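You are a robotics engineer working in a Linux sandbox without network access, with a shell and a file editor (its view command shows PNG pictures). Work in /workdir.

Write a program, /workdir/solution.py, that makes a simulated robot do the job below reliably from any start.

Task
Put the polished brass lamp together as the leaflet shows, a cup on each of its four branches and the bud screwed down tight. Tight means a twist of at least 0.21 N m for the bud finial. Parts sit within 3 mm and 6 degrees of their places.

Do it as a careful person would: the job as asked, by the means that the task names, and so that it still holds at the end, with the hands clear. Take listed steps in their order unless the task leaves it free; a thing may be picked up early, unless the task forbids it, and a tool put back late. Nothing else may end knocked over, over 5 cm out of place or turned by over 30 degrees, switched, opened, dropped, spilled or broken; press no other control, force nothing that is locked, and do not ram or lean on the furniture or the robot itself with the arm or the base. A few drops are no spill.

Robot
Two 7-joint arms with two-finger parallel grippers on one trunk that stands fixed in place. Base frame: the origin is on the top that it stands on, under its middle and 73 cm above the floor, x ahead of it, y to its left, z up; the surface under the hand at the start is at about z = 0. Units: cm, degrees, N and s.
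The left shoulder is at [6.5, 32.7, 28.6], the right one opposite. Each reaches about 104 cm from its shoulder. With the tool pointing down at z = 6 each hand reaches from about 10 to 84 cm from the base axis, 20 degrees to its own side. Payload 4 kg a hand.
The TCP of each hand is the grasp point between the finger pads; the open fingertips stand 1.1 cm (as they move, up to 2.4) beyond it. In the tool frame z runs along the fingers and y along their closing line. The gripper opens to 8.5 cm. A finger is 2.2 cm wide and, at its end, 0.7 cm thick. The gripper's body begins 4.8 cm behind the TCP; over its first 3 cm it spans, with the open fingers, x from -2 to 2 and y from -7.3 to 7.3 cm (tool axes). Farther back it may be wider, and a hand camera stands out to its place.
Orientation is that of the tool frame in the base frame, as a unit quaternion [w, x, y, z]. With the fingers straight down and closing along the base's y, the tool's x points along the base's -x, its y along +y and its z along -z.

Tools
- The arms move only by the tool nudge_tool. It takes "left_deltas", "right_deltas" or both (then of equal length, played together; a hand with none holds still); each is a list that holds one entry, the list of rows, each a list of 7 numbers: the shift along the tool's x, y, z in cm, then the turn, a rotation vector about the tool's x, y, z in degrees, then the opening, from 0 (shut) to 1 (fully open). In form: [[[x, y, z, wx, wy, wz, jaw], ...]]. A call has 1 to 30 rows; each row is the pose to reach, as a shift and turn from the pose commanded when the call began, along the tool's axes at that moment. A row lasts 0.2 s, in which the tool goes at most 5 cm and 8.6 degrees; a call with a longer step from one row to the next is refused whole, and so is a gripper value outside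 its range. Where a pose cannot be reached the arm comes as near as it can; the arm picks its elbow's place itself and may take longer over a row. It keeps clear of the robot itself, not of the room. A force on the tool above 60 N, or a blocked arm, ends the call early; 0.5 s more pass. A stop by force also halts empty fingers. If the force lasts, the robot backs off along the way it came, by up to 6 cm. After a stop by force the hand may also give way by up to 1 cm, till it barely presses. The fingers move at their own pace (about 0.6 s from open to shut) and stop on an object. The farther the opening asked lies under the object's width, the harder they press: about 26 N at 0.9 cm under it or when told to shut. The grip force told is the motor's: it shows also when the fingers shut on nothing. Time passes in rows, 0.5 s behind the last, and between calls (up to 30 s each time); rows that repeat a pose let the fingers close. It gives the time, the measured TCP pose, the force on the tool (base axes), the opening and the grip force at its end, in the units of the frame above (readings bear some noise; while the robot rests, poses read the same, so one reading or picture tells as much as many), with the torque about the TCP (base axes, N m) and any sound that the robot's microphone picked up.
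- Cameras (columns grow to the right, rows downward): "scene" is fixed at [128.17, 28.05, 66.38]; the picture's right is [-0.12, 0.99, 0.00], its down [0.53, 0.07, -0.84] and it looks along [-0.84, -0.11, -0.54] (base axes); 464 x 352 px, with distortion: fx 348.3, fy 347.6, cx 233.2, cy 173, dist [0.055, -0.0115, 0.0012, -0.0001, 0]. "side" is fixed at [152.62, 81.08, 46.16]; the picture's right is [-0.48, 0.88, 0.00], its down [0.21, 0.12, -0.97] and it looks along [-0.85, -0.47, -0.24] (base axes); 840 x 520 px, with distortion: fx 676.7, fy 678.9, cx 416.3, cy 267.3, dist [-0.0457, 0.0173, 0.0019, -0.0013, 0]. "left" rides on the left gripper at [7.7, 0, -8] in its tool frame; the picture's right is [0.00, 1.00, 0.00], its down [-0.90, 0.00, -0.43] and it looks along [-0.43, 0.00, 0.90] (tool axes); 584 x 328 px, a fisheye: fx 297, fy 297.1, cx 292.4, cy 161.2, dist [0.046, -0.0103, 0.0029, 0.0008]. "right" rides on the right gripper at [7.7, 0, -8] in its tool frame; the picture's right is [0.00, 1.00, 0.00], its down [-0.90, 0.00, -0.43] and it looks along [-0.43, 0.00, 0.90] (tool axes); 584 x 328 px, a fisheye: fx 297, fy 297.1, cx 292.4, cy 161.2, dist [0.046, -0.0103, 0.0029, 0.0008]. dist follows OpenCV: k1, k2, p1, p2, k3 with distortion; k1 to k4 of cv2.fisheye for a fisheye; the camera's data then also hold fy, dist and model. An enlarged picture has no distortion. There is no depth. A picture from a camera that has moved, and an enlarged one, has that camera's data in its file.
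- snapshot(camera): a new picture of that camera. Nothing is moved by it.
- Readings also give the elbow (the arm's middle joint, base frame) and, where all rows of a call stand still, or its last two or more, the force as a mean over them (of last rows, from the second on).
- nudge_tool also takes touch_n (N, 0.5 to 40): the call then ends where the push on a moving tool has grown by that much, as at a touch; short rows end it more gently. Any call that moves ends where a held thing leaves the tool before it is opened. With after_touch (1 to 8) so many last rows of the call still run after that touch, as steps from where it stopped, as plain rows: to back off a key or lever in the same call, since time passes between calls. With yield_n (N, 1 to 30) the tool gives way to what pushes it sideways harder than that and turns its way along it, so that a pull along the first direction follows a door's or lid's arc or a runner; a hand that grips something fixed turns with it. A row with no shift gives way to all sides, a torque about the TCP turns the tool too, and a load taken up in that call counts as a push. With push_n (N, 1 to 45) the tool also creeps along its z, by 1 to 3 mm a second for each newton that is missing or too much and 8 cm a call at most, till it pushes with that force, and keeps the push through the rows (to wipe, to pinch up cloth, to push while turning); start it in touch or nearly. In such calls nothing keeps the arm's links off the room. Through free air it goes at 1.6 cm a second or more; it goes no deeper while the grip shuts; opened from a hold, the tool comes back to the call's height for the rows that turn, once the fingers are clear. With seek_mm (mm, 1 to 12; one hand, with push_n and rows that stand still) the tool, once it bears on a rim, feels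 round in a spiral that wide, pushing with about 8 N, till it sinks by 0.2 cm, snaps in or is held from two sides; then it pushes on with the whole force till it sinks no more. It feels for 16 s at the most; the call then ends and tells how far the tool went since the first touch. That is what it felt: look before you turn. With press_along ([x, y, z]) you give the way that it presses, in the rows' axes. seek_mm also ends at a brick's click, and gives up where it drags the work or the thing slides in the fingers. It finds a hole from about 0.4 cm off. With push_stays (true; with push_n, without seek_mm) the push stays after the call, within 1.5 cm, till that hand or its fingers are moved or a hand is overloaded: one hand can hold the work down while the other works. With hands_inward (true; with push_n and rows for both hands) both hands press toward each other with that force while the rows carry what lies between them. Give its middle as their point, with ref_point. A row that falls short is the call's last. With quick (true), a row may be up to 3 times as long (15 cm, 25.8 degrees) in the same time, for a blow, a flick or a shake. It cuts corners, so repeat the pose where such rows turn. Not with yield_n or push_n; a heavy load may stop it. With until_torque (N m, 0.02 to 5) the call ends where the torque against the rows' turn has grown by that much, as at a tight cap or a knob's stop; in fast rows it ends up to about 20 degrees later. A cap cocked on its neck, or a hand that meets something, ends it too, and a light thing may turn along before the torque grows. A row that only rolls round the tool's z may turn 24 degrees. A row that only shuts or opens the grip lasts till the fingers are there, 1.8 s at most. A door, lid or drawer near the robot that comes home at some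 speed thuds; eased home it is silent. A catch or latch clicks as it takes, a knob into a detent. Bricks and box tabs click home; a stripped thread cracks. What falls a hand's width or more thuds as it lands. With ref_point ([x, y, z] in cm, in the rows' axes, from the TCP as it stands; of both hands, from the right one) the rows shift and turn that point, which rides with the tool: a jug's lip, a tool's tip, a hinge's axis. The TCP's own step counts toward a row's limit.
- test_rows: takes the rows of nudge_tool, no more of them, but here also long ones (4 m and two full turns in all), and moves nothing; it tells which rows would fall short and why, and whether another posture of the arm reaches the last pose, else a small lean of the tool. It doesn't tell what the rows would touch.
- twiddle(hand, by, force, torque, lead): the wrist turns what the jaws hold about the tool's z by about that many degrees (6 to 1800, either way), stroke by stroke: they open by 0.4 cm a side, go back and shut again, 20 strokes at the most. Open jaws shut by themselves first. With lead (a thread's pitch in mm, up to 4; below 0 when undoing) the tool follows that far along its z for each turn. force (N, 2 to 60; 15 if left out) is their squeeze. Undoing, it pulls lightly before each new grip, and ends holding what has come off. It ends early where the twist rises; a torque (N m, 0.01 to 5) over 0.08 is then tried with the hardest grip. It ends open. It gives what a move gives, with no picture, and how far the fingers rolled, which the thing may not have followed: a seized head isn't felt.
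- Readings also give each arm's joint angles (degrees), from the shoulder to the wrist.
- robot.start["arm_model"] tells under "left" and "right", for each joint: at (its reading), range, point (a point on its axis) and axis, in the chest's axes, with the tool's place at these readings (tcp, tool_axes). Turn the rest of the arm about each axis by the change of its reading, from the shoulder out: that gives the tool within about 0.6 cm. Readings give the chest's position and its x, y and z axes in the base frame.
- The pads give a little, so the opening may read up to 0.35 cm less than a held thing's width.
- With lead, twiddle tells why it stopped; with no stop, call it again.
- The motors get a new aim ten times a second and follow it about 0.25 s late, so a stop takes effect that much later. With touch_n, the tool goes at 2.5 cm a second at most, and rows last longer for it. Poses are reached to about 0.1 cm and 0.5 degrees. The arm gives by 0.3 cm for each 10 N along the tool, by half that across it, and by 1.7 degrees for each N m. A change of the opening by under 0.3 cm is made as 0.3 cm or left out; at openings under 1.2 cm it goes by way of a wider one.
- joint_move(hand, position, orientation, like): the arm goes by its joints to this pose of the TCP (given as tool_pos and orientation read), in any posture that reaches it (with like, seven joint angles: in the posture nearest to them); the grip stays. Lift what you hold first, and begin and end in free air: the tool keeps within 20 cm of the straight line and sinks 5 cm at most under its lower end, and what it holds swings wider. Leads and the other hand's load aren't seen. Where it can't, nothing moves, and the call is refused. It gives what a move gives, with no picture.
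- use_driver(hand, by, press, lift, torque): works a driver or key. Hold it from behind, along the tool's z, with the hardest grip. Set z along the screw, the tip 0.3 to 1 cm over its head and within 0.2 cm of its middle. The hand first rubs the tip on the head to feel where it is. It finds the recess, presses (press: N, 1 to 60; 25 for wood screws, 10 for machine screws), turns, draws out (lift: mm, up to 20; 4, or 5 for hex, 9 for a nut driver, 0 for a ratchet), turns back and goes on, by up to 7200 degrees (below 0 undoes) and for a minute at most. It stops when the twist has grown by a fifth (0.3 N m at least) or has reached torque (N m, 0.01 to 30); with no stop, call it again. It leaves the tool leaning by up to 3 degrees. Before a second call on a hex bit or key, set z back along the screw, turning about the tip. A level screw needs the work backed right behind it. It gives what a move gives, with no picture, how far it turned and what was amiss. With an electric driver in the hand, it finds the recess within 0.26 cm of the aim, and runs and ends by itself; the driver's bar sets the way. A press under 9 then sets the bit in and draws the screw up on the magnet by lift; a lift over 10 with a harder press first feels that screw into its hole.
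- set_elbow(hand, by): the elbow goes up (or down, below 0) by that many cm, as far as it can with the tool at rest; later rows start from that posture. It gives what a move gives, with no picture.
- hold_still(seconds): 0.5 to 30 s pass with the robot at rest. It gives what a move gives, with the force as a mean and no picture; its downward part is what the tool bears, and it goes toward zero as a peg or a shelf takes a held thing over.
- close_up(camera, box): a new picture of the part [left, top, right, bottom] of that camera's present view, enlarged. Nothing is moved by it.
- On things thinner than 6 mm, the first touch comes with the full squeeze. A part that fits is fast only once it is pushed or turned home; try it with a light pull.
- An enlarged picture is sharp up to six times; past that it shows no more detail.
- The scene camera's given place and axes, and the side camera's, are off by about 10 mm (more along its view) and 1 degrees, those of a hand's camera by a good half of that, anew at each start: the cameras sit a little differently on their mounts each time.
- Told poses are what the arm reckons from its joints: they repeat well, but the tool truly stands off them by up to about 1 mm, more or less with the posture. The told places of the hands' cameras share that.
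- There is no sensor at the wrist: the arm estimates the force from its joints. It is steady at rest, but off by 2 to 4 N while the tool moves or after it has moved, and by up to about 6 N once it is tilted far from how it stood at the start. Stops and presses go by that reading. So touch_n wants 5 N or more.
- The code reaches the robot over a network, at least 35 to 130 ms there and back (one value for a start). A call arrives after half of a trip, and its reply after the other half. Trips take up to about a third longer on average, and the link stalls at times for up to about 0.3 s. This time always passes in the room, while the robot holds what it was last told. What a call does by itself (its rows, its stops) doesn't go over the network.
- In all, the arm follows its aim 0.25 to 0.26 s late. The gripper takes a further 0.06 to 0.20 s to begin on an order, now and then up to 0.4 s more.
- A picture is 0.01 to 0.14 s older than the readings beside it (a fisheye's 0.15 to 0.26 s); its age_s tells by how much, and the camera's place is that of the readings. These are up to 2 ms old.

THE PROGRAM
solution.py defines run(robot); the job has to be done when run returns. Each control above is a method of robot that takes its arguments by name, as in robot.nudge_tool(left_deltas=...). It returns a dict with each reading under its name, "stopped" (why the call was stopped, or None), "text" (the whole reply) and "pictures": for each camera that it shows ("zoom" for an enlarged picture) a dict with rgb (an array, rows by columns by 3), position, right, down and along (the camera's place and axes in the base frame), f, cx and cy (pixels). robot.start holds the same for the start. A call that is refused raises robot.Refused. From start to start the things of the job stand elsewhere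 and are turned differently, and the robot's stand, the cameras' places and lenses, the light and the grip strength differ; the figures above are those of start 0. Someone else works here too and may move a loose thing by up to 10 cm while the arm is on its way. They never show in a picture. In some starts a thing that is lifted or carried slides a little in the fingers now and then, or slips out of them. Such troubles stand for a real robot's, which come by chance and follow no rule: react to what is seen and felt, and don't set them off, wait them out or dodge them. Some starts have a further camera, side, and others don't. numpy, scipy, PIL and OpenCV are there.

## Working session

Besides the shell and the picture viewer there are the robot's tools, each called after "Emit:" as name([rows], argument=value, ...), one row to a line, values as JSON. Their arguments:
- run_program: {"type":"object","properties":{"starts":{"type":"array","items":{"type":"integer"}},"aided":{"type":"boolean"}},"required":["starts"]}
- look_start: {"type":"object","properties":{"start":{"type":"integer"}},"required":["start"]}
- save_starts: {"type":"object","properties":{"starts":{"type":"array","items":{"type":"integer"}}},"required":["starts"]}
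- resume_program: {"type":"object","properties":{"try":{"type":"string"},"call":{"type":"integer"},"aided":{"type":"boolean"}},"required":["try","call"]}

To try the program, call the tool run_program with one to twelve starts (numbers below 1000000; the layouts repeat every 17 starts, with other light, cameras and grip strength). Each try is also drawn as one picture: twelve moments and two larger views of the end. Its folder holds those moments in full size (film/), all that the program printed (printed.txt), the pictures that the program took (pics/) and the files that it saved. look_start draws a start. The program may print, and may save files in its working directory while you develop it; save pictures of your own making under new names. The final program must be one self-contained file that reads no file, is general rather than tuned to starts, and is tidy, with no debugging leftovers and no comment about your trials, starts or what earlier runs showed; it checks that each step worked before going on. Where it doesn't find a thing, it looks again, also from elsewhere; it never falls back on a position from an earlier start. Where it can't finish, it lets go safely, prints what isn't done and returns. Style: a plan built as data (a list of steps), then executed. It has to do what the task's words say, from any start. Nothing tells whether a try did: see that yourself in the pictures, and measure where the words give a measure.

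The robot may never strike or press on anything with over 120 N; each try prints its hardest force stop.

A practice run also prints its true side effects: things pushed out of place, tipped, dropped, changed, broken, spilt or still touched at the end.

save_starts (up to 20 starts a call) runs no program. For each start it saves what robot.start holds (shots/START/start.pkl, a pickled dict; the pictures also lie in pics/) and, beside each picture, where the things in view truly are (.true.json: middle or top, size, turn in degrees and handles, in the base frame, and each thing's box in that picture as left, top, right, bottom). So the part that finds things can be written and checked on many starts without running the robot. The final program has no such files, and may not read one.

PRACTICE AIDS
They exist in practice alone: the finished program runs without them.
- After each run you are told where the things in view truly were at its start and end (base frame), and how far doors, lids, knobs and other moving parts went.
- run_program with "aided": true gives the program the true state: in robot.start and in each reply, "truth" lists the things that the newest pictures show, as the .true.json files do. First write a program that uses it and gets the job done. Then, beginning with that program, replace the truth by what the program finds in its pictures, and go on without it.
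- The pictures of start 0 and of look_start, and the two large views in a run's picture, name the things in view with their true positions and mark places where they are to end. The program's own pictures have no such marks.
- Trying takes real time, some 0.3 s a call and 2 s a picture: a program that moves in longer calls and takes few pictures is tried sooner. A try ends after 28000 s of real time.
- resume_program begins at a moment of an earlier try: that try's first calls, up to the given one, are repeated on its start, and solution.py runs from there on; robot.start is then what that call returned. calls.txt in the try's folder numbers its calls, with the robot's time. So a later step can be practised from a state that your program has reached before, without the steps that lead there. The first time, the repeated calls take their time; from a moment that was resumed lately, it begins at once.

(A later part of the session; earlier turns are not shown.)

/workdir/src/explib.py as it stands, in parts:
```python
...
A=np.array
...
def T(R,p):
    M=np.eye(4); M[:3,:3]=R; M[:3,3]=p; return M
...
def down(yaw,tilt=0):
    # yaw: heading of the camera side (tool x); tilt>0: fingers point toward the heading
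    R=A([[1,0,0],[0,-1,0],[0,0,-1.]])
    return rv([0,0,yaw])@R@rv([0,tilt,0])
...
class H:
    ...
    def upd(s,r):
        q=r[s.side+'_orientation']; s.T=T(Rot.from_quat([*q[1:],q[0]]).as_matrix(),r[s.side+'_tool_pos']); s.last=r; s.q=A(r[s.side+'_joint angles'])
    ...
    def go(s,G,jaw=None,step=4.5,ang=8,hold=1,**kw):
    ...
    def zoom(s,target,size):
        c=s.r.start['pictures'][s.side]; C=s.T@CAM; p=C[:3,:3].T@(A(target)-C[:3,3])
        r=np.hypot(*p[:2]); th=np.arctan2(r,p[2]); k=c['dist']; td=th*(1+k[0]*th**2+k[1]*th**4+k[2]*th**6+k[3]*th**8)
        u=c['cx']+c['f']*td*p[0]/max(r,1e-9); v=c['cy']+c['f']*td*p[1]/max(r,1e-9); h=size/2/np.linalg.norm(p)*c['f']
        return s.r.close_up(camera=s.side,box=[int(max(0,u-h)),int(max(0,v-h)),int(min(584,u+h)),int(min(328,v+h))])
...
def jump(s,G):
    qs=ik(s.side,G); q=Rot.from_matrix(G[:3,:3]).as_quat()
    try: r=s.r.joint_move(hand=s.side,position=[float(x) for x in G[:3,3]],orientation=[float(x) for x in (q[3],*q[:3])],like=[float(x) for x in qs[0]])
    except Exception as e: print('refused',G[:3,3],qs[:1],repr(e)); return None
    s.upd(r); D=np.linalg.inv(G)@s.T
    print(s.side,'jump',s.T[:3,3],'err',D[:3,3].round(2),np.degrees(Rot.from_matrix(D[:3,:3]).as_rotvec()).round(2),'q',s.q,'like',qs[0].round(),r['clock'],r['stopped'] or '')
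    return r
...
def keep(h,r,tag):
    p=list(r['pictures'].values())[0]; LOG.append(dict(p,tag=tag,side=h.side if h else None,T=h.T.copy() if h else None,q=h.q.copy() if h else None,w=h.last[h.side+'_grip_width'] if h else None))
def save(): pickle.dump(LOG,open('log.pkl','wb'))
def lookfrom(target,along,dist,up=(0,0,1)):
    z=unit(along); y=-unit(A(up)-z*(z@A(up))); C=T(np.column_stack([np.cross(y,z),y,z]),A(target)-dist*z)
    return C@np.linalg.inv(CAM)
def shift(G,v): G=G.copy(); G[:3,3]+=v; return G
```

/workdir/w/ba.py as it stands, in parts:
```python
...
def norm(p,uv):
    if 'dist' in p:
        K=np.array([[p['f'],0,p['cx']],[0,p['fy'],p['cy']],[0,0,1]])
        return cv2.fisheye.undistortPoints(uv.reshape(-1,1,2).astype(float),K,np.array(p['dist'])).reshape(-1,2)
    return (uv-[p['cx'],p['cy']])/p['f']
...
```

View /workdir/w/m.png

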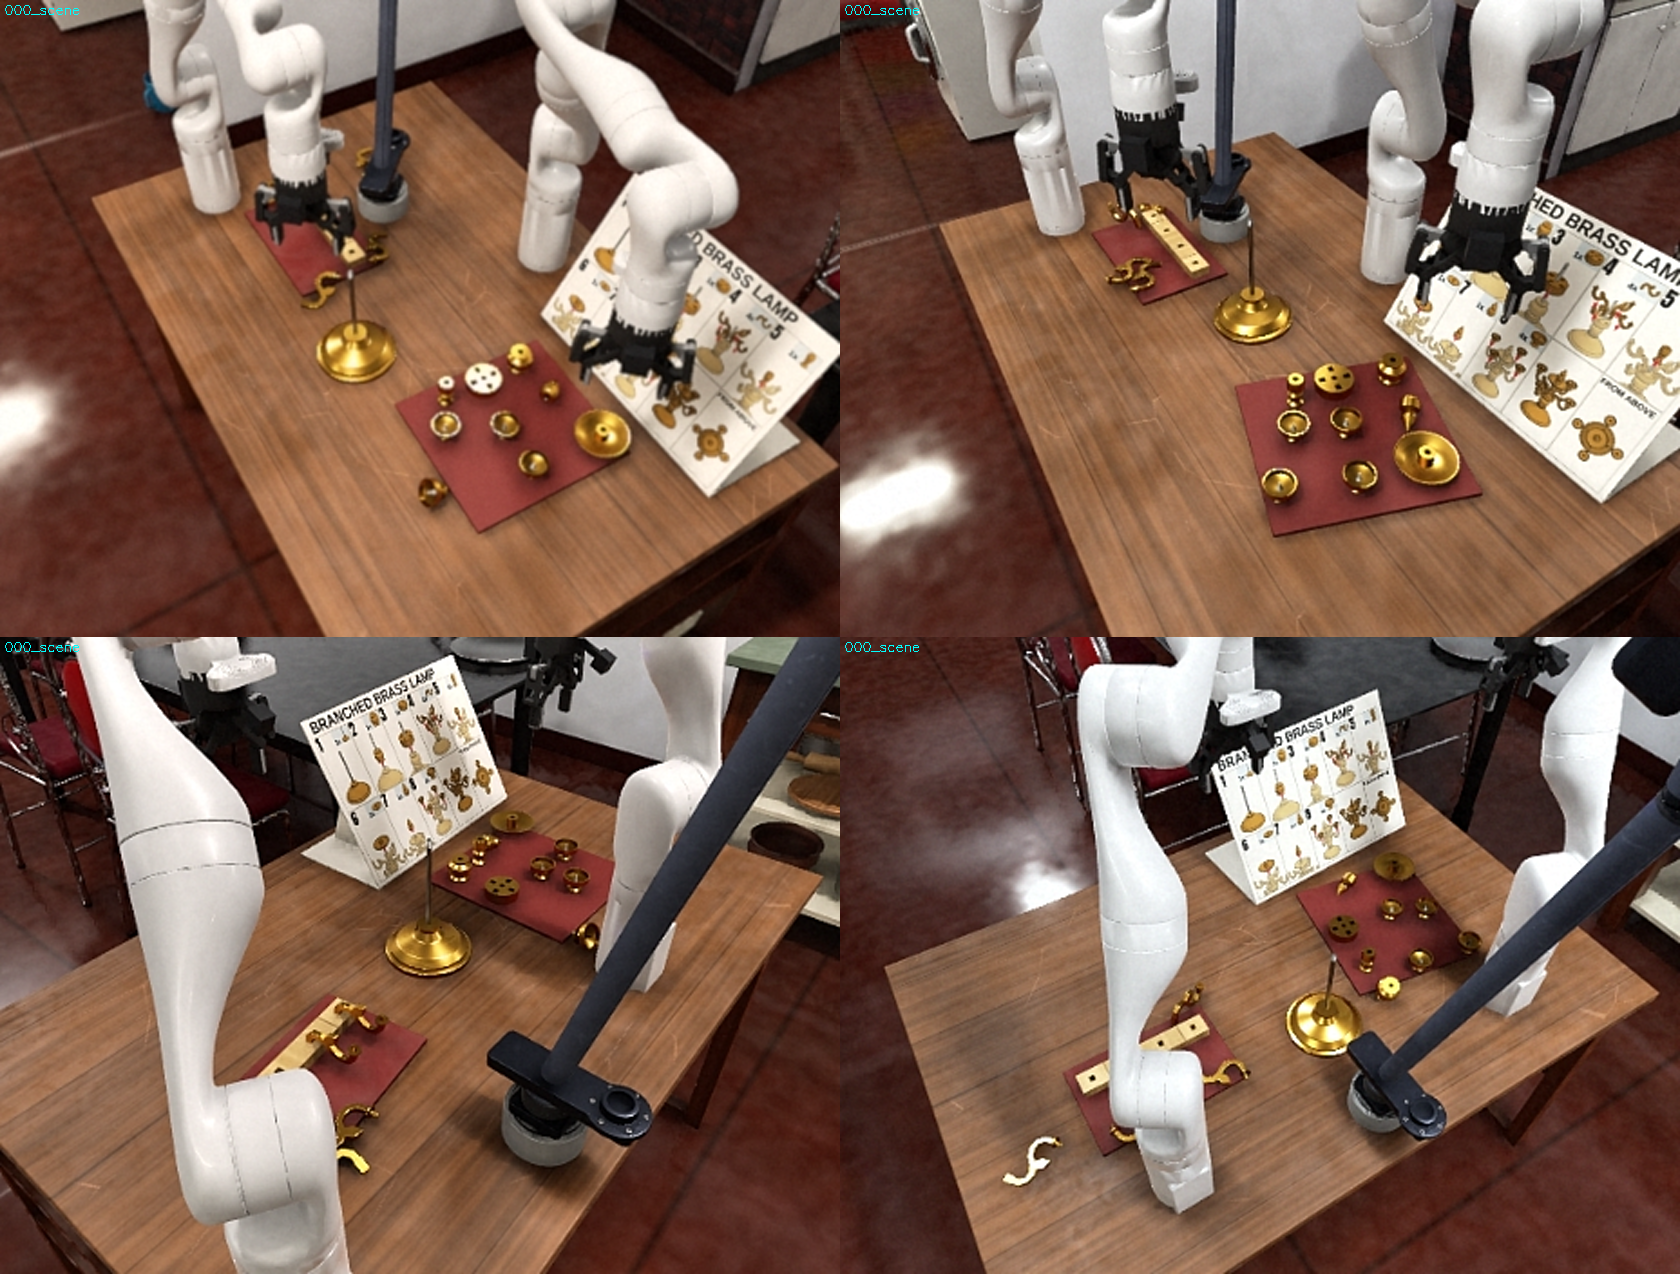

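```bash
cd /workdir; cut -c1-230 runs/008_start8/printed.txt | head -50; cut -c1-230 runs/006_start6/printed.txt | head -60; ls runs/008_start8; head -20 runs/008_start8/calls.txt
```

```text
right jump [ 29.97 -54.93  42.03] err [-0.01  0.08 -0.03] [-0.08 -0.14  0.09] q [ -37.3    1.4    5.7   84.3   -0.3   94.3 -107.1] like [ -43.    2.    0.   84.   -0.   94. -107.] 2.2 
left jump [32.93 -4.14 27.58] err [ 0.03  0.03 -0.02] [-0.15 -0.27  0.11] q [  45.6   12.6    1.2  101.7  -17.8   52.9 -125.2] like [  45.   13.   -0.  101.  -17.   53. -126.] 15.6 
left jump [ 24.87 -15.1   35.24] err [-0.01 -0.03  0.03] [-0.05 -0.15 -0.34] q [ 68.6  28.9   0.6  59.7  -0.5  91.7 141.6] like [ 68.  29.  -0.  60.  -0.  92. 142.] 30.0 
left jump [ 28.48 -21.29  38.35] err [-0.05  0.02  0.02] [-0.19 -0.07 -0.02] q [ 62.3  44.9   1.2  25.7 -11.7 110.7  94.5] like [ 62.  45.   0.  26. -11. 110.  94.] 33.4 
left jump [ 37.51 -11.73  35.24] err [-0.06  0.01  0.03] [0.03 0.01 0.25] q [  55.9   33.9    2.1   51.2   -0.8   95.2 -113.9] like [  55.   34.    0.   51.    0.   95. -115.] 44.8 
refused [ 42.163 -19.7    35.267] [] IndexError('list index out of range')
left jump [29.3   0.83 18.43] err [-0.02  0.02 -0.01] [0.08 0.03 0.05] q [ 29.   13.9   0.6 143.2  77.4 -34.5 147.1] like [ 29.  14.  -0. 143.  76. -34. 148.] 58.9 
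refused [ 33.162 -20.419  38.727] [] IndexError('list index out of range')
left jump [24.33  1.35 16.81] err [ 0.01  0.05 -0.04] [-0.16 -0.11  0.2 ] q [ 42.8  29.8  -3.3 100.7 -17.3  68.8 143.4] like [ 45.  30.   0. 101. -19.  69. 145.] 65.4 
left jump [20.84  9.76 16.7 ] err [0.02 0.04 0.02] [-0.05 -0.02  0.17] q [  42.6    0.4    2.1  141.7  -32.2   28.7 -103.2] like [  41.    0.   -0.  142.  -32.   29. -104.] 78.7 
left jump [25.53  1.31 18.45] err [ 0.05 -0.01  0.01] [0.01 0.01 0.23] q [ 54.   18.9  -1.4 108.5  -4.   55.3 -52.7] like [ 55.  19.   0. 109.  -5.  55. -53.] 82.1 
left jump [20.79 -7.13 16.73] err [-0.02  0.01  0.01] [-0.27  0.14 -0.12] q [72.6 37.5 -1.3 83.3  6.1 78.1 13.9] like [74. 38. -0. 83.  6. 78. 14.] 86.3 
refused [20.8   12.753 11.217] [] IndexError('list index out of range')
left jump [ 20.74 -10.17  11.16] err [0.05 0.06 0.03] [ 0.   -0.12  0.  ] q [ 77.6  65.    1.3  50.    8.7 108.8  13. ] like [ 77.  65.  -0.  50.   9. 109.  12.] 88.6 
left jump [16.28  5.98 10.92] err [-0.02 -0.02  0.05] [-0.16 -0.08 -0.04] q [ 107.6   39.6   47.8  111.7  -18.1   64.5 -139.9] like [ 107.   41.   47.  110.  -19.   65. -140.] 97.1 
left jump [16.88  9.55 13.49] err [-0.03 -0.05 -0.01] [-0.01 -0.01  0.23] q [ 71.9   9.2   1.1 135.9   9.   33.4 -78. ] like [ 71.   9.  -0. 136.   9.  33. -79.] 101.1 
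left jump [16.26  8.88 13.48] err [0.01 0.04 0.  ] [-0.08  0.03 -0.08] q [ 59.6   8.2  -4.6 137.6  -3.6  29.5  28.8] like [ 64.   8.  -0. 138.  -5.  30.  30.] 107.3 
left jump [21.27 14.52 13.5 ] err [ 0.03 -0.04  0.  ] [-0.18 -0.05  0.18] q [ 26.9  12.4   1.3 136.9 -29.3  41.2 -46.4] like [ 26.  13.   0. 137. -29.  41. -48.] 112.1 
left jump [35.01 30.01 42.01] err [-0.01 -0.01 -0.01] [ 0.08  0.24 -0.16] q [ 8.6 -3.2  3.  88.8 -0.1 94.2 84.3] like [ 6. -3.  0. 89.  0. 94. 84.] 119.5 
right jump [ 32.88 -35.2   27.55] err [-0.01  0.02  0.03] [ 0.09 -0.03  0.07] q [-28.8   2.   -3.5 114.3 -18.4  73.1 -58. ] like [-25.   2.  -0. 114. -19.  73. -58.] 122.8 
right jump [ 24.9  -24.33  35.3 ] err [-0.02 -0.01 -0.03] [-0.15  0.15 -0.02] q [ -41.3  -21.2  -40.7  108.8  -13.5   88.3 -146.8] like [ -40.  -22.  -40.  110.  -14.   88. -147.] 128.2 
right jump [ 28.43 -18.06  38.37] err [0.02 0.01 0.01] [-0.02 -0.02 -0.11] q [ 10.9  -0.7 -13.8  94.   -7.4  94.1 135.4] like [ 25.  -1.   0.  94.  -7.  94. 135.] 143.3 
right jump [ 37.51 -27.69  35.25] err [-0.04  0.    0.02] [-0.18 -0.03 -0.1 ] q [  4.3   1.2  -5.5  96.9   0.5  81.8 -69.8] like [ 10.   1.  -0.  97.   0.  82. -70.] 154.6 
right jump [ 42.1  -19.68  35.25] err [-0.06 -0.02  0.02] [0.11 0.17 0.  ] q [ 19.4   9.5  -0.9  87.5   0.3  82.3 -20.3] like [ 20.  10.  -0.  87.   0.  83. -20.] 158.0 
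right jump [ 33.14 -19.01  38.7 ] err [0.02 0.01 0.04] [ 0.17  0.09 -0.19] q [  39.4   10.6    1.7   83.5   10.9  103.1 -146.6] like [  38.   11.   -0.   83.   11.  103. -147.] 165.4 
right jump [ 23.59 -48.5   11.62] err [ 0.02  0.01 -0.03] [0.06 0.14 0.15] q [-63.6  37.2   1.1 114.4 -18.7  69.1 -12.3] like [-64.  37.   0. 114. -18.  69. -13.] 173.1 
right jump [ 31.8  -37.3   12.04] err [0.05 0.   0.02] [ 0.08 -0.06 -0.14] q [ -5.8  36.    0.1 107.    3.4  71.5   3.9] like [ -6.  36.  -0. 107.   3.  71.   4.] 176.5 
right jump [ 26.2  -39.9   16.75] err [-0.01  0.   -0.02] [ 0.04 -0.13  0.22] q [-19.    2.9   3.2 134.1  -2.9  47.3 -21. ] like [-22.   3.   0. 134.  -2.  47. -22.] 178.8 
right jump [ 40.   -24.98  35.03] err [-0.02  0.   -0.03] [ 0.   -0.32  0.16] q [  11.4    5.2   -1.5   93.    -0.1   81.7 -103. ] like [  13.    5.   -0.   93.   -0.   82. -103.] 183.8 
left jump [39.99 12.47 50.49] err [ 0.03 -0.01  0.01] [ 0.   -0.22  0.  ] q [ -9.7   5.5   3.3  97.  -62.8  96.1 -73.1] like [-12.   6.   0.  97. -62.  96. -74.] 192.4 
right at [ 40.02 -25.04  34.92] err [ 0.04 -0.02  0.08] [-0.    0.32  0.16] q [  11.8    5.4   -1.7   93.1    0.6   81.7 -103.6] F [0.2, 0.3, 0.2] w 8.53 
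right at [ 39.98 -25.02  35.04] err [ 0.02  0.02 -0.04] [ 0.   -0.32 -0.49] q [  11.4    5.2   -1.6   93.    -0.1   81.7 -102.4] F [0.0, -0.7, 2.2] w 0.0 
right at [ 40.   -24.95  35.01] err [ 0.   -0.05 -0.01] [-0.23  0.11  0.23] q [  6.9   5.5  -7.1  92.8   0.9  81.7 -14.3] F [0.0, -1.0, 0.9] w 8.53 
214.47185850143433
right jump [ 35.02 -35.    35.  ] err [ 0.   -0.02  0.  ] [-0.24 -0.08  0.  ] q [ -4.1  -2.6   0.2 101.1  -0.1  81.6 -85.7] like [ -4.  -3.  -0. 101.  -0.  81. -86.] 11.6 
left jump [44.99 -1.5  33.56] err [-0.02 -0.01 -0.04] [ 0.11 -0.33  0.03] q [  8.7  22.4  -0.8 109.1 -75.8  66.8 -53.5] like [ 10.  22.  -0. 109. -76.  67. -54.] 22.2 
right jump [ 44.97 -14.98  29.99] err [-0.02  0.03  0.01] [-0.16 -0.    0.  ] q [  24.4   17.4   -0.3   87.     0.    75.8 -114.6] like [  25.   17.    0.   87.   -0.   76. -115.] 24.4 
right at [ 44.99 -14.99  30.  ] err [-0.01  0.01  0.  ] [-0.24 -0.08  0.  ] q [  24.3   17.4   -0.3   87.    -0.1   75.7 -114.5] F [-2.4, -2.7, -1.0] w 8.51 
right at [ 45.06 -15.07  29.97] err [ 0.07 -0.06  0.03] [ 0.57 -0.08  0.  ] q [  24.4   17.    -0.2   87.6    0.2   74.9 -114.7] F [-0.6, -1.2, -0.7] w 4.29 
right at [ 45.   -14.96  30.02] err [-0.04  0.   -0.02] [-0.24  0.08  0.  ] q [  24.5   17.5   -0.2   86.7    0.1   76.1 -114.8] F [-1.3, -0.8, -1.9] w 0.0 
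right at [ 44.98 -14.94  30.02] err [-0.02 -0.06 -0.02] [-0.11  0.11  0.  ] q [ 13.5  18.2 -15.7  86.7   5.2  75.8 -29.6] F [-1.5, -1.0, -1.1] w 8.51 
right at [ 45.01 -15.05  30.03] err [ 0.01  0.05 -0.03] [-0.11  0.11  0.  ] q [ 13.4  18.2 -15.6  86.7   5.2  75.8 -29.5] F [-2.1, -0.1, -1.7] w 4.32 
right at [ 44.98 -15.02  29.94] err [-0.02  0.02  0.06] [ 0.11 -0.11 -0.11] q [ 13.2  18.2 -15.7  86.7   4.9  75.7 -29.2] F [-0.7, -1.2, -0.4] w 0.0 
right at [ 41.67 -19.08  29.2 ] err [-0.02  0.03  0.  ] [ 0.08 -0.24  0.16] q [  20.9   11.4   -0.1   96.5   -0.1   71.9 -111.3] F [0.6, -0.2, -0.6] w 6.85 
right at [ 41.63 -19.18   9.25] err [ 0.08  0.07 -0.05] [-0.    0.32  0.08] q [  21.8   28.1    0.8  116.1   -0.2   35.9 -111.1] F [-1.6, -1.5, -0.1] w 6.85 
right at [ 41.72 -19.09   4.19] err [-0.01 -0.02  0.01] [-0.32 -0.   -0.32] q [  21.3   34.9    0.5  117.8   -0.9   27.6 -109.7] F [-1.1, -0.4, -0.6] w 6.85 
right at [ 41.72 -19.08   4.17] err [-0.02 -0.02  0.03] [ 0.08 -0.08  0.16] q [  21.6   34.8    0.8  118.2   -1.    26.9 -110.2] F [-0.8, -0.8, -0.4] w 4.29 
right at [ 41.59 -19.14  29.27] err [ 0.04  0.11 -0.07] [0.16 0.   0.16] q [  21.8   11.2    0.9   96.6   -0.1   72.  -111.1] F [-1.3, 0.0, -5.9] w 4.29 
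right at [ 45.04 -14.93  29.89] err [-0.07 -0.04  0.11] [ 0.16  0.   -0.32] q [  24.7   17.3    0.    87.2    0.    75.3 -114.4] F [-1.3, -2.4, -4.8] w 4.29 
right at [ 45.02 -16.5   30.08] err [-0.06 -0.02 -0.11] [0.08 0.1  0.35] q [-25.2  37.   -7.5 112.1 -66.3  87.3 -31.1] F [-0.6, 0.1, -8.5] w 4.29 
right at [ 41.66 -19.07  29.19] err [-0.03  0.04  0.01] [ 0.24 -0.08  0.32] q [  17.5   11.4   -4.4   96.6    1.    71.7 -112.5] F [0.7, -2.6, -4.8] w 4.29 
right at [ 41.68 -19.01   9.18] err [-0.09  0.02  0.02] [-0.    0.16 -0.32] q [  19.2   28.4   -2.7  115.8    2.3   35.9 -113.2] F [-0.3, -1.5, -3.9] w 4.29 
right at [ 41.71 -19.12   4.3 ] err [ 0.02 -0.01 -0.  ] [ 0.16 -0.32  0.32] q [  19.4   34.6   -2.   118.3    2.    26.8 -113.1] F [0.4, -0.4, -4.1] w 4.29 
right at [ 41.69 -19.09   4.29] err [-0.01  0.01  0.01] [-0.24  0.08 -0.32] q [  19.8   34.8   -1.8  117.9    2.3   27.6 -113. ] F [-0.6, -0.5, -2.0] w 6.85 
right at [ 41.69 -19.09  29.18] err [-0.01  0.01  0.02] [-0.    0.16  0.32] q [  18.7   11.6   -3.    96.4    0.7   72.  -112.1] F [-1.6, -2.4, -1.4] w 6.85 
right at [ 28.45 -16.95  28.03] err [ 0.05  0.05 -0.03] [-0.    0.16 -0.16] q [  25.9   -2.    -9.2  113.7   -0.2   68.3 -124.8] F [-1.0, 0.5, -2.3] w 6.88 
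right at [ 28.5  -16.86   8.  ] err [-0.04  0.    0.  ] [ 0.   -0.16 -0.08] q [  29.7   21.5   -7.   135.2    6.2   23.5 -131.7] F [-0.9, -1.3, -1.6] w 6.85 
right at [ 28.5  -16.84   3.  ] err [-0.06  0.    0.  ] [ 0.   -0.16 -0.16] q [  32.9   30.9   -3.1  137.8    7.6   11.4 -132.9] F [-1.8, -0.1, -1.3] w 6.85 
right at [ 28.52 -16.93   3.  ] err [ 0.03 -0.02  0.  ] [-0.08 -0.08  0.16] q [  32.7   30.8   -3.2  137.8    7.4   11.5 -132.9] F [-0.4, 0.0, -0.3] w 5.79 
right at [ 28.49 -16.85  27.99] err [-0.05  0.01  0.01] [-0.16 -0.   -0.08] q [  24.5   -1.7  -10.5  113.5   -0.4   68.3 -124.7] F [-0.8, -0.9, -6.3] w 5.79 
right at [ 45.06 -14.94  30.06] err [-0.06 -0.06 -0.06] [0.24 0.08 0.32] q [  20.6   17.4   -5.8   86.9    2.    75.5 -116.8] F [-0.9, -0.8, -5.9] w 5.79 
right at [ 44.99 -16.13  30.02] err [-0.01  0.01 -0.03] [ 0.01  0.21 -0.11] q [-28.4  37.4 -13.  112.  -65.1  84.2 -32.1] F [-0.7, -0.6, -8.2] w 5.79 
right at [ 28.48 -16.98  27.99] err [0.08 0.02 0.01] [ 0.08 -0.24 -0.16] q [   4.6   -1.8  -29.2  113.3   -1.    68.1 -123.3] F [0.3, -0.3, -5.1] w 5.79 
right at [ 28.36 -16.89   8.05] err [-0.01  0.14 -0.05] [-0.32 -0.16 -0.16] q [  16.8   23.3  -23.4  134.8   20.9   25.3 -147.3] F [-1.1, -0.7, -4.7] w 5.76 
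right at [ 28.56 -16.88   3.66] err [-0.02 -0.06 -0.56] [ 0.16  0.16 -0.4 ] q [  25.6   30.4  -12.9  137.2   27.3   14.7 -153. ] F [-2.9, -2.2, 14.0] w 5.76 
right at [ 28.47 -16.99   2.54] err [0.09 0.03 0.56] [-0.    0.16  0.49] q [  27.7   32.3  -10.1  137.8   28.    11.9 -154.3] F [-1.2, 0.6, 0.3] w 6.85 
right at [ 28.54 -16.91  27.99] err [ 0.01 -0.04  0.01] [ 0.16 -0.16  0.08] q [   5.8   -1.6  -28.3  113.3   -0.8   68.  -123.9] F [-0.9, -1.5, -0.9] w 6.85 
right at [ 17.63 -17.44  30.63] err [ 0.04 -0.03 -0.03] [-0.16 -0.16 -0.32] q [   8.6  -18.   -29.5  118.5   -9.2   77.5 -124.6] F [-0.5, -0.8, -0.6] w 6.85 
right at [ 17.66 -17.41  10.7 ] err [ 0.01 -0.06 -0.1 ] [-0.32  0.32  0.16] q [   7.1   16.   -54.   145.    27.5   28.7 -174.7] F [-0.6, -0.7, -1.2] w 6.85 
right at [ 17.67 -17.41  10.71] err [ 0.01 -0.07 -5.11] [-0.24  0.24  0.  ] q [   7.1   15.9  -54.   145.    27.4   28.7 -174.6] F [-0.4, -0.8, -1.2] w 6.85 
right at [ 17.7  -17.32  10.42] err [-0.08 -0.1  -4.82] [-0.32  0.32  0.  ] q [   8.6   16.6  -52.6  145.1   28.6   28.1 -175.9] F [0.0, -1.1, 0.3] w 0.0 
right at [ 17.58 -17.33  30.7 ] err [-0.07  0.02 -0.1 ] [-0.    0.16  0.16] q [ -11.9  -22.8  -40.4  118.   -14.6   80.2 -113.8] F [-2.0, -1.0, -3.0] w 0.0 
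right at [ 45.04 -15.    29.87] err [ 0.   -0.04  0.13] [-0.16  0.32  0.16] q [  -6.1   23.7  -45.9   85.8   17.3   78.1 -131.1] F [0.4, -0.9, -0.9] w 0.0 
right at [ 44.98 -17.35  30.05] err [-0.04  0.02 -0.06] [ 0.12 -0.36 -0.1 ] q [-61.8  64.1 -72.2 110.2 -28.2  49.8 -66.3] F [-0.9, -1.7, -4.3] w 0.0 
right at [ 17.63 -17.45  30.6 ] err [ 0.05 -0.03  0.  ] [ 0.08  0.08 -0.32] q [-110.8   15.4 -163.7  119.     4.6   75.9 -144.2] F [-0.2, -1.7, -2.1] w 0.0 
right at [ 17.57 -17.34  11.35] err [-0.06  0.03 -0.75] [ 0.   -0.16  0.16] q [ -90.5  -10.4 -131.8  145.   -16.2   28.9 -117.6] F [-2.7, -0.3, -2.1] w 0.0 
right at [ 17.55 -17.36  11.12] err [-0.04  0.05 -5.42] [-0.08 -0.08  0.08] q [ -80.9  -13.6 -119.6  145.   -23.9   30.3 -108.5] F [-1.6, -2.2, -0.4] w 0.0 
right at [ 17.62 -17.36  10.95] err [-0.04 -0.02 -5.25] [ 0.08 -0.08  0.08] q [ -73.4  -18.4 -108.1  145.1  -33.2   33.4  -97.1] F [-0.2, -1.6, -1.8] w 6.78 
right at [ 17.61 -17.37  30.56] err [-0.03 -0.01  0.04] [ 0.08 -0.08  0.08] q [ -21.9  -26.8  -43.3  118.3  -18.3   82.1 -105.8] F [-0.1, 0.6, -3.4] w 6.78 
right at [ 37.27 -36.32  27.98] err [ 0.02 -0.07  0.02] [-0.32  0.16  0.16] q [-32.1   4.5 -27.9 107.8   2.5  68.5 -86.8] F [-1.0, 0.3, -2.1] w 3.81 
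right at [ 37.16 -36.2    8.06] err [-0.1   0.04 -0.06] [ 0.24  0.08 -0.32] q [ -22.    25.7  -20.7  128.7   19.2   28.3 -103.5] F [-0.8, -0.6, -1.0] w 3.81 
right at [ 37.35 -36.3    3.46] err [ 0.   -0.15 -0.46] [0.32 0.16 0.16] q [ -16.3   32.6  -13.4  130.8   23.5   18.4 -107.6] F [-0.6, -1.8, 11.1] w 3.97 
right at [ 37.49 -36.33   3.6 ] err [ 0.03 -0.29 -0.6 ] [ 0.   -0.16 -0.16] q [ -17.    32.7  -14.2  130.1   23.1   19.4 -106.8] F [-0.8, -2.2, 25.6] w 2.24 
right at [ 36.98 -36.33  26.91] err [0.03 0.22 1.09] [-0.24 -0.24  0.16] q [-32.7   4.8 -28.2 109.6   2.3  66.5 -86.5] F [-0.8, -1.7, -4.0] w 2.24 
right at [ 44.97 -14.91  29.9 ] err [-0.09  0.03  0.1 ] [-0.32 -0.   -0.16] q [  -0.8   21.5  -36.7   85.9   12.8   77.1 -126.8] F [-1.7, -1.4, -3.3] w 2.24 
right at [ 45.04 -16.02  30.06] err [-0.06 -0.04 -0.03] [ 0.08  0.04 -0.28] q [-56.   54.2 -59.5 111.1 -43.4  56.  -52.3] F [-0.8, -1.9, -7.9] w 2.24 
right at [ 37.12 -36.35  28.05] err [ 0.05  0.08 -0.05] [-0.    0.32  0.32] q [-49.5   5.7 -46.9 107.7   4.8  68.5 -89.3] F [-0.1, 0.0, -4.5] w 2.24 
right at [ 37.23 -36.18   7.96] err [-0.12 -0.03  0.04] [ 0.16 -0.16 -0.16] q [ -30.9   28.4  -32.4  128.2   29.5   30.6 -114.1] F [0.0, -0.9, -5.2] w 2.24 
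right at [ 37.14 -36.25   3.61] err [-0.05  0.06 -0.51] [-0.16 -0.   -0.32] q [ -24.1   34.2  -24.1  130.3   37.4   22.3 -121.3] F [-2.5, 0.5, 10.2] w 2.24 
right at [ 37.43 -36.27   3.48] err [-0.03 -0.23 -0.38] [0. 0. 0.] q [ -23.7   34.5  -23.6  130.1   37.4   21.9 -121.5] F [-1.5, 2.4, 22.4] w 3.58 
right at [ 37.16 -36.37  10.86] err [ 0.07  0.04 17.14] [0.08 0.08 0.  ] q [ -35.7   24.8  -38.   126.4   26.    36.4 -111.1] F [-0.5, -1.0, -3.3] w 3.97 stopped in row 3 (right hand): the held thing left the tool; the commanded p
right at [ 28.29 -26.9   28.62] err [ 0.    0.01 -0.02] [0.16 0.16 0.  ] q [-45.3 -13.3 -47.  117.5 -10.1  71.7 -87.8] F [-1.9, -0.9, -2.0] w 6.78 
right at [ 28.24 -26.83   8.59] err [-0.07  0.06  0.01] [-0.16 -0.    0.  ] q [ -12.4   20.3  -34.2  141.8   28.8   23.9 -136.8] F [-1.3, -0.8, -0.6] w 6.78 
right at [ 28.26 -26.95   3.55] err [0.05 0.04 0.05] [ 0.   -0.16  0.  ] q [  -8.4   32.1  -30.8  145.1   68.    16.9 -175.5] F [-0.8, -1.3, -1.3] w 6.78 
calls.txt
film
film.png
log.pkl
pics
printed.txt
solution.py
1 2.2 s joint_move
2 15.6 s joint_move
3 15.6 s snapshot
4 15.7 s close_up
5 15.8 s close_up
6 15.8 s close_up
7 30.0 s joint_move
8 30.0 s snapshot
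9 30.1 s close_up
10 30.2 s close_up
11 30.2 s close_up
12 33.4 s joint_move
13 33.4 s snapshot
14 33.5 s close_up
15 33.6 s close_up
16 33.6 s close_up
17 44.8 s joint_move
18 44.9 s snapshot
19 44.9 s close_up
20 45.0 s close_up
```

```bash
cd /workdir; python - <<'E'
import pickle
s=pickle.load(open('shots/13/start.pkl','rb'))
for k,v in s.items():
    if k=='pictures': print({c:{a:b for a,b in p.items() if a!='rgb'} for c,p in v.items()})
    elif k!='text': print(k,v)
for n in range(0,37):
    s=pickle.load(open(f'shots/{n}/start.pkl','rb')); print(n,s['left_tool_pos'],s['right_tool_pos'],s['chest position'],list(s['pictures']), s['arm_model']['left']['joints'][0] if n<3 and 'joints' in s['arm_model']['left'] else '')
E
```

```text
stopped None
clock 0.0
left_tool_pos [54.23, 47.47, 27.76]
left_orientation [0.0, -0.001, 1.0, 0.001]
left_wrist_force [0.0, 0.0, 0.0]
left_wrist_torque [0.0, 0.0, 0.0]
left_grip_width 8.51
left_grasp_force 0.0
left_joint angles [5.7, 30.7, 38.6, 76.1, -18.8, 79.6, -147.9]
left_elbow [27.81, 31.52, 64.6]
right_tool_pos [37.6, -0.56, 25.62]
right_orientation [0.0, 0.0, 1.0, 0.0]
right_wrist_force [0.0, 0.0, 0.0]
right_wrist_torque [0.0, 0.0, 0.0]
right_grip_width 8.51
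right_grasp_force 0.0
right_joint angles [45.5, 22.1, 0.0, 88.4, 0.0, 69.5, 134.5]
right_elbow [17.5, -22.1, 67.6]
chest position [0.01, 0.02, 28.59]
chest axes [[1.0, -0.0002, 0.0], [0.0002, 1.0, 0.0], [0.0, 0.0, 1.0]]
{'scene': {'position': array([123.22,  36.97, 115.63]), 'right': array([-0.2342,  0.9722,  0.    ]), 'down': array([ 0.7386,  0.178 , -0.6502]), 'along': array([-0.6321, -0.1523, -0.7598]), 'f': 473.6, 'cx': 233.2, 'cy': 173.0, 'fy': 472.6, 'dist': array([ 0.055 , -0.0115,  0.0012, -0.0001,  0.    ]), 'model': 'radial', 'age_s': 0.108}, 'right': {'position': array([29.87, -0.51, 33.64]), 'right': array([-4.e-04,  1.e+00, -2.e-04]), 'down': array([9.025e-01, 4.000e-04, 4.306e-01]), 'along': array([ 0.4306, -0.    , -0.9025]), 'f': 297.0, 'cx': 292.4, 'cy': 161.2, 'fy': 297.1, 'dist': array([ 0.046 , -0.0103,  0.0029,  0.0008]), 'model': 'fisheye', 'age_s': 0.158}, 'left': {'position': array([46.53, 47.47, 35.71]), 'right': array([-1.7e-03,  1.0e+00,  2.0e-04]), 'down': array([0.9025, 0.0015, 0.4307]), 'along': array([ 0.4307,  0.001 , -0.9025]), 'f': 297.0, 'cx': 292.4, 'cy': 161.2, 'fy': 297.1, 'dist': array([ 0.046 , -0.0103,  0.0029,  0.0008]), 'model': 'fisheye', 'age_s': 0.25}, 'side': {'position': array([166.02,  13.63,  46.04]), 'right': array([0.007, 1.   , 0.   ]), 'down': array([ 0.2366, -0.0016, -0.9716]), 'along': array([-0.9716,  0.0068, -0.2366]), 'f': 676.7, 'cx': 416.3, 'cy': 267.3, 'fy': 678.9, 'dist': array([-0.0457,  0.0173,  0.0019, -0.0013,  0.    ]), 'model': 'radial', 'age_s': 0.102}}
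arm_model {'left': {'at': [5.71, 30.66, 38.59, 76.09, -18.82, 79.58, -147.86], 'range': [[-175.0, 175.0], [-126.0, 126.0], [-175.0, 175.0], [2.0, 145.0], [-175.0, 175.0], [-117.0, 117.0], [-175.0, 175.0]], 'point': [[6.0, 33.0, -12.83], [6.05, 33.53, 0.0], [16.79, 33.1, 18.1], [27.76, 31.5, 35.99], [45.38, 41.92, 32.03], [54.2, 47.47, 30.13], [54.21, 47.48, 13.38]], 'axis': [[0.0, 0.0, -1.0], [0.0995, 0.995, 0.0], [0.5075, -0.0508, 0.8602], [-0.4561, 0.8311, 0.3181], [0.8316, 0.5254, -0.1802], [-0.534, 0.8455, 0.0008], [0.0001, 0.001, -1.0]], 'slides': [False, False, False, False, False, False, False], 'tcp': [54.21, 47.49, -0.82], 'tool_axes': [[-1.0, -0.0023, -0.0001], [-0.0023, 1.0, 0.001], [0.0001, 0.001, -1.0]]}, 'right': {'at': [45.54, 22.08, -0.04, 88.41, 0.0, 69.48, 134.48], 'range': [[-175.0, 175.0], [-126.0, 126.0], [-175.0, 175.0], [2.0, 145.0], [-175.0, 175.0], [-117.0, 117.0], [-175.0, 175.0]], 'point': [[6.0, -33.0, -12.83], [6.38, -33.38, 0.0], [12.38, -28.18, 19.5], [17.46, -22.09, 38.99], [30.67, -7.7, 31.7], [37.6, -0.6, 27.99], [37.59, -0.58, 11.25]], 'axis': [[0.0, 0.0, 1.0], [-0.7137, 0.7004, 0.0], [-0.2633, -0.2683, -0.9267], [-0.7142, 0.7, 0.0003], [-0.6556, -0.6691, 0.35], [-0.7142, 0.6999, 0.0002], [-0.0002, -0.0005, 1.0]], 'slides': [False, False, False, False, False, False, False], 'tcp': [37.6, -0.57, -2.96], 'tool_axes': [[-1.0, -0.001, -0.0002], [-0.001, 1.0, 0.0005], [0.0002, 0.0005, -1.0]]}}
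0 [42.44, 33.97, 32.34] [45.58, -5.81, 26.07] [0.0, 0.01, 28.59] ['scene', 'right', 'left', 'side'] 
1 [54.06, 5.16, 35.52] [51.26, -31.13, 25.06] [0.0, -0.01, 28.57] ['scene', 'right', 'left', 'side'] 
2 [44.84, 50.68, 30.12] [37.62, -0.41, 27.73] [-0.01, -0.0, 28.59] ['scene', 'right', 'left', 'side'] 
3 [45.9, 48.63, 32.71] [53.6, -9.14, 27.11] [0.01, -0.0, 28.57] ['scene', 'right', 'left', 'side'] 
4 [45.94, -2.44, 36.0] [46.91, -57.38, 28.39] [-0.01, -0.0, 28.57] ['scene', 'right', 'left', 'side'] 
5 [54.07, -5.5, 31.85] [40.37, -47.96, 35.73] [-0.01, -0.02, 28.57] ['scene', 'right', 'left', 'side'] 
6 [53.63, 8.91, 31.18] [44.85, -30.66, 25.0] [-0.01, -0.01, 28.56] ['scene', 'right', 'left', 'side'] 
7 [46.0, 0.11, 35.94] [45.68, -61.08, 30.67] [-0.0, -0.0, 28.59] ['scene', 'right', 'left', 'side'] 
8 [45.95, -0.66, 35.92] [41.24, -60.74, 29.37] [0.01, 0.0, 28.58] ['scene', 'right', 'left', 'side'] 
9 [45.62, 5.51, 26.3] [41.12, -35.57, 32.94] [0.01, -0.02, 28.57] ['scene', 'right', 'left', 'side'] 
10 [54.27, -2.79, 28.36] [36.65, -55.7, 25.34] [-0.0, 0.01, 28.57] ['scene', 'right', 'left', 'side'] 
11 [54.26, 2.89, 32.54] [34.84, -30.01, 35.21] [0.01, 0.01, 28.58] ['scene', 'right', 'left', 'side'] 
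12 [42.72, 33.62, 27.06] [45.16, -8.56, 33.47] [-0.01, -0.01, 28.58] ['scene', 'right', 'left', 'side'] 
13 [54.23, 47.47, 27.76] [37.6, -0.56, 25.62] [0.01, 0.02, 28.59] ['scene', 'right', 'left', 'side'] 
14 [45.32, 44.11, 26.49] [37.45, 3.63, 28.46] [0.0, 0.0, 28.58] ['scene', 'right', 'left', 'side'] 
15 [54.19, 4.34, 32.64] [43.72, -32.32, 26.89] [-0.01, -0.01, 28.56] ['scene', 'right', 'left', 'side'] 
16 [45.96, -1.08, 36.0] [43.03, -61.71, 31.28] [0.0, -0.0, 28.57] ['scene', 'right', 'left', 'side'] 
17 [42.7, 33.59, 30.45] [37.45, -3.51, 34.73] [0.01, 0.01, 28.58] ['scene', 'right', 'left', 'side'] 
18 [53.52, 9.32, 27.87] [41.82, -34.77, 26.84] [-0.0, 0.02, 28.58] ['scene', 'right', 'left', 'side'] 
19 [54.55, 44.96, 26.57] [37.49, -3.11, 28.11] [-0.0, -0.0, 28.57] ['scene', 'right', 'left', 'side'] 
20 [48.81, 39.39, 25.93] [37.59, -2.09, 29.25] [0.01, -0.01, 28.59] ['scene', 'right', 'left', 'side'] 
21 [54.02, -5.82, 29.38] [44.0, -45.77, 30.55] [-0.01, -0.0, 28.58] ['scene', 'right', 'left', 'side'] 
22 [37.35, -4.29, 26.27] [46.18, -59.48, 25.16] [0.01, 0.0, 28.59] ['scene', 'right', 'left', 'side'] 
23 [36.74, 8.08, 34.45] [36.11, -28.46, 34.96] [0.01, -0.01, 28.58] ['scene', 'right', 'left', 'side'] 
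24 [53.83, -7.31, 29.86] [40.88, -47.54, 34.86] [-0.02, 0.01, 28.58] ['scene', 'right', 'left', 'side'] 
25 [54.22, -3.75, 31.77] [43.62, -57.24, 27.44] [-0.0, -0.0, 28.58] ['scene', 'right', 'left', 'side'] 
26 [53.7, 8.48, 34.05] [43.61, -39.79, 31.17] [-0.0, -0.01, 28.57] ['scene', 'right', 'left', 'side'] 
27 [54.13, -4.79, 30.06] [45.62, -62.5, 25.31] [0.01, 0.0, 28.6] ['scene', 'right', 'left', 'side'] 
28 [45.58, 6.16, 25.01] [43.65, -45.12, 33.38] [0.01, 0.0, 28.56] ['scene', 'right', 'left', 'side'] 
29 [39.85, 37.02, 34.06] [45.39, -7.22, 29.14] [0.0, -0.01, 28.57] ['scene', 'right', 'left', 'side'] 
30 [52.13, 42.61, 32.14] [53.65, -9.0, 26.05] [0.01, -0.03, 28.59] ['scene', 'right', 'left', 'side'] 
31 [40.54, 47.83, 30.42] [37.57, -1.97, 35.48] [0.0, 0.01, 28.57] ['scene', 'right', 'left', 'side'] 
32 [45.71, 5.22, 27.88] [35.58, -29.11, 35.79] [0.0, -0.01, 28.57] ['scene', 'right', 'left', 'side'] 
33 [37.29, -4.94, 25.12] [42.07, -46.45, 35.95] [-0.01, 0.0, 28.59] ['scene', 'right', 'left', 'side'] 
34 [43.24, 32.92, 31.46] [37.69, 0.88, 33.61] [0.01, -0.01, 28.58] ['scene', 'right', 'left', 'side'] 
35 [44.79, 10.18, 29.34] [46.46, -28.24, 28.47] [-0.02, -0.01, 28.57] ['scene', 'right', 'left', 'side'] 
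36 [41.23, 47.21, 34.55] [37.52, 2.76, 29.11] [0.0, 0.0, 28.6] ['scene', 'right', 'left', 'side'] 
```

```bash
cd /workdir; cat > w/e5.py <<'E'
def run(robot):
    R=H(robot,'right'); L=H(robot,'left'); t=time.time(); print('t0',t)
    tr={}
    for x in robot.start['truth']: tr.setdefault(x['name'],[]).append(A(x['centre']))
    F=tr['lamp foot'][0]
    def z(h,p,s,tag):
        try: keep(h,h.zoom(p,s),tag)
        except Exception as e: print(tag,e)
    def tiles(h,tag):
        for v in (0,128):
            for u in (22,122,222,322): keep(h,robot.close_up(camera=h.side,box=[u,v,u+240,v+200]),tag)
    for h in (R,L): h.go(shift(h.T,[0,0,42-h.T[2,3]]))
    print(R.last['text'])
    for h,s in ((L,1),(R,-1)):
        o=R if h is L else L
        o.jump(T(down(-s*70),[22,-s*58,45]))
        for cam,tg in (((52,28,55),(60,30,0)),((32,32,55),(24,32,0)),((30,14,55),(-4,14,0))):
            cam=A(cam)*[1,s,1]; tg=A(tg)*[1,s,1]
            if h.jump(lookfrom(tg,tg-cam,np.linalg.norm(tg-cam),(1,0,0))): tiles(h,'station'); z(h,F,26,'foot'); keep(h,robot.snapshot(camera=h.side),'wide')
        for cam in ((25,s*18,38),(0,s*20,42),(-12,s*14,45)):
            cam=A(cam); tg=A([0,0,10.])
            if h.jump(lookfrom(tg,tg-cam,np.linalg.norm(tg-cam),(0,0,-1))): z(h,tg,34,'post'); keep(h,robot.snapshot(camera=h.side),'wide')
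    R.jump(T(down(-20),[40,-15,38]))
    for d in ([0,0,0],[.05,0,0],[.05,0,0],[.05,0,0],[.05,0,0],[-.2,0,0],[0,.1,0],[0,.1,0],[0,-.2,0],[0,0,3],[0,0,-3],[3,0,0],[-3,0,0],[0,0,0]):
        r=robot.nudge_tool(right_deltas=[[[*d,0,0,0,1]]*2]); R.upd(r); c=robot.close_up(camera='right',box=[0,0,100,50])['pictures']['zoom']
        print(d,r['right_tool_pos'],r['right_orientation'],c['position'],c['along'].tolist(),c['right'].tolist(),r['right_wrist_force'],r['clock'])
    save(); print('t1',time.time(),time.time()-t)
E
cat src/explib.py w/e5.py > solution.py
```

```text
(no output)
```

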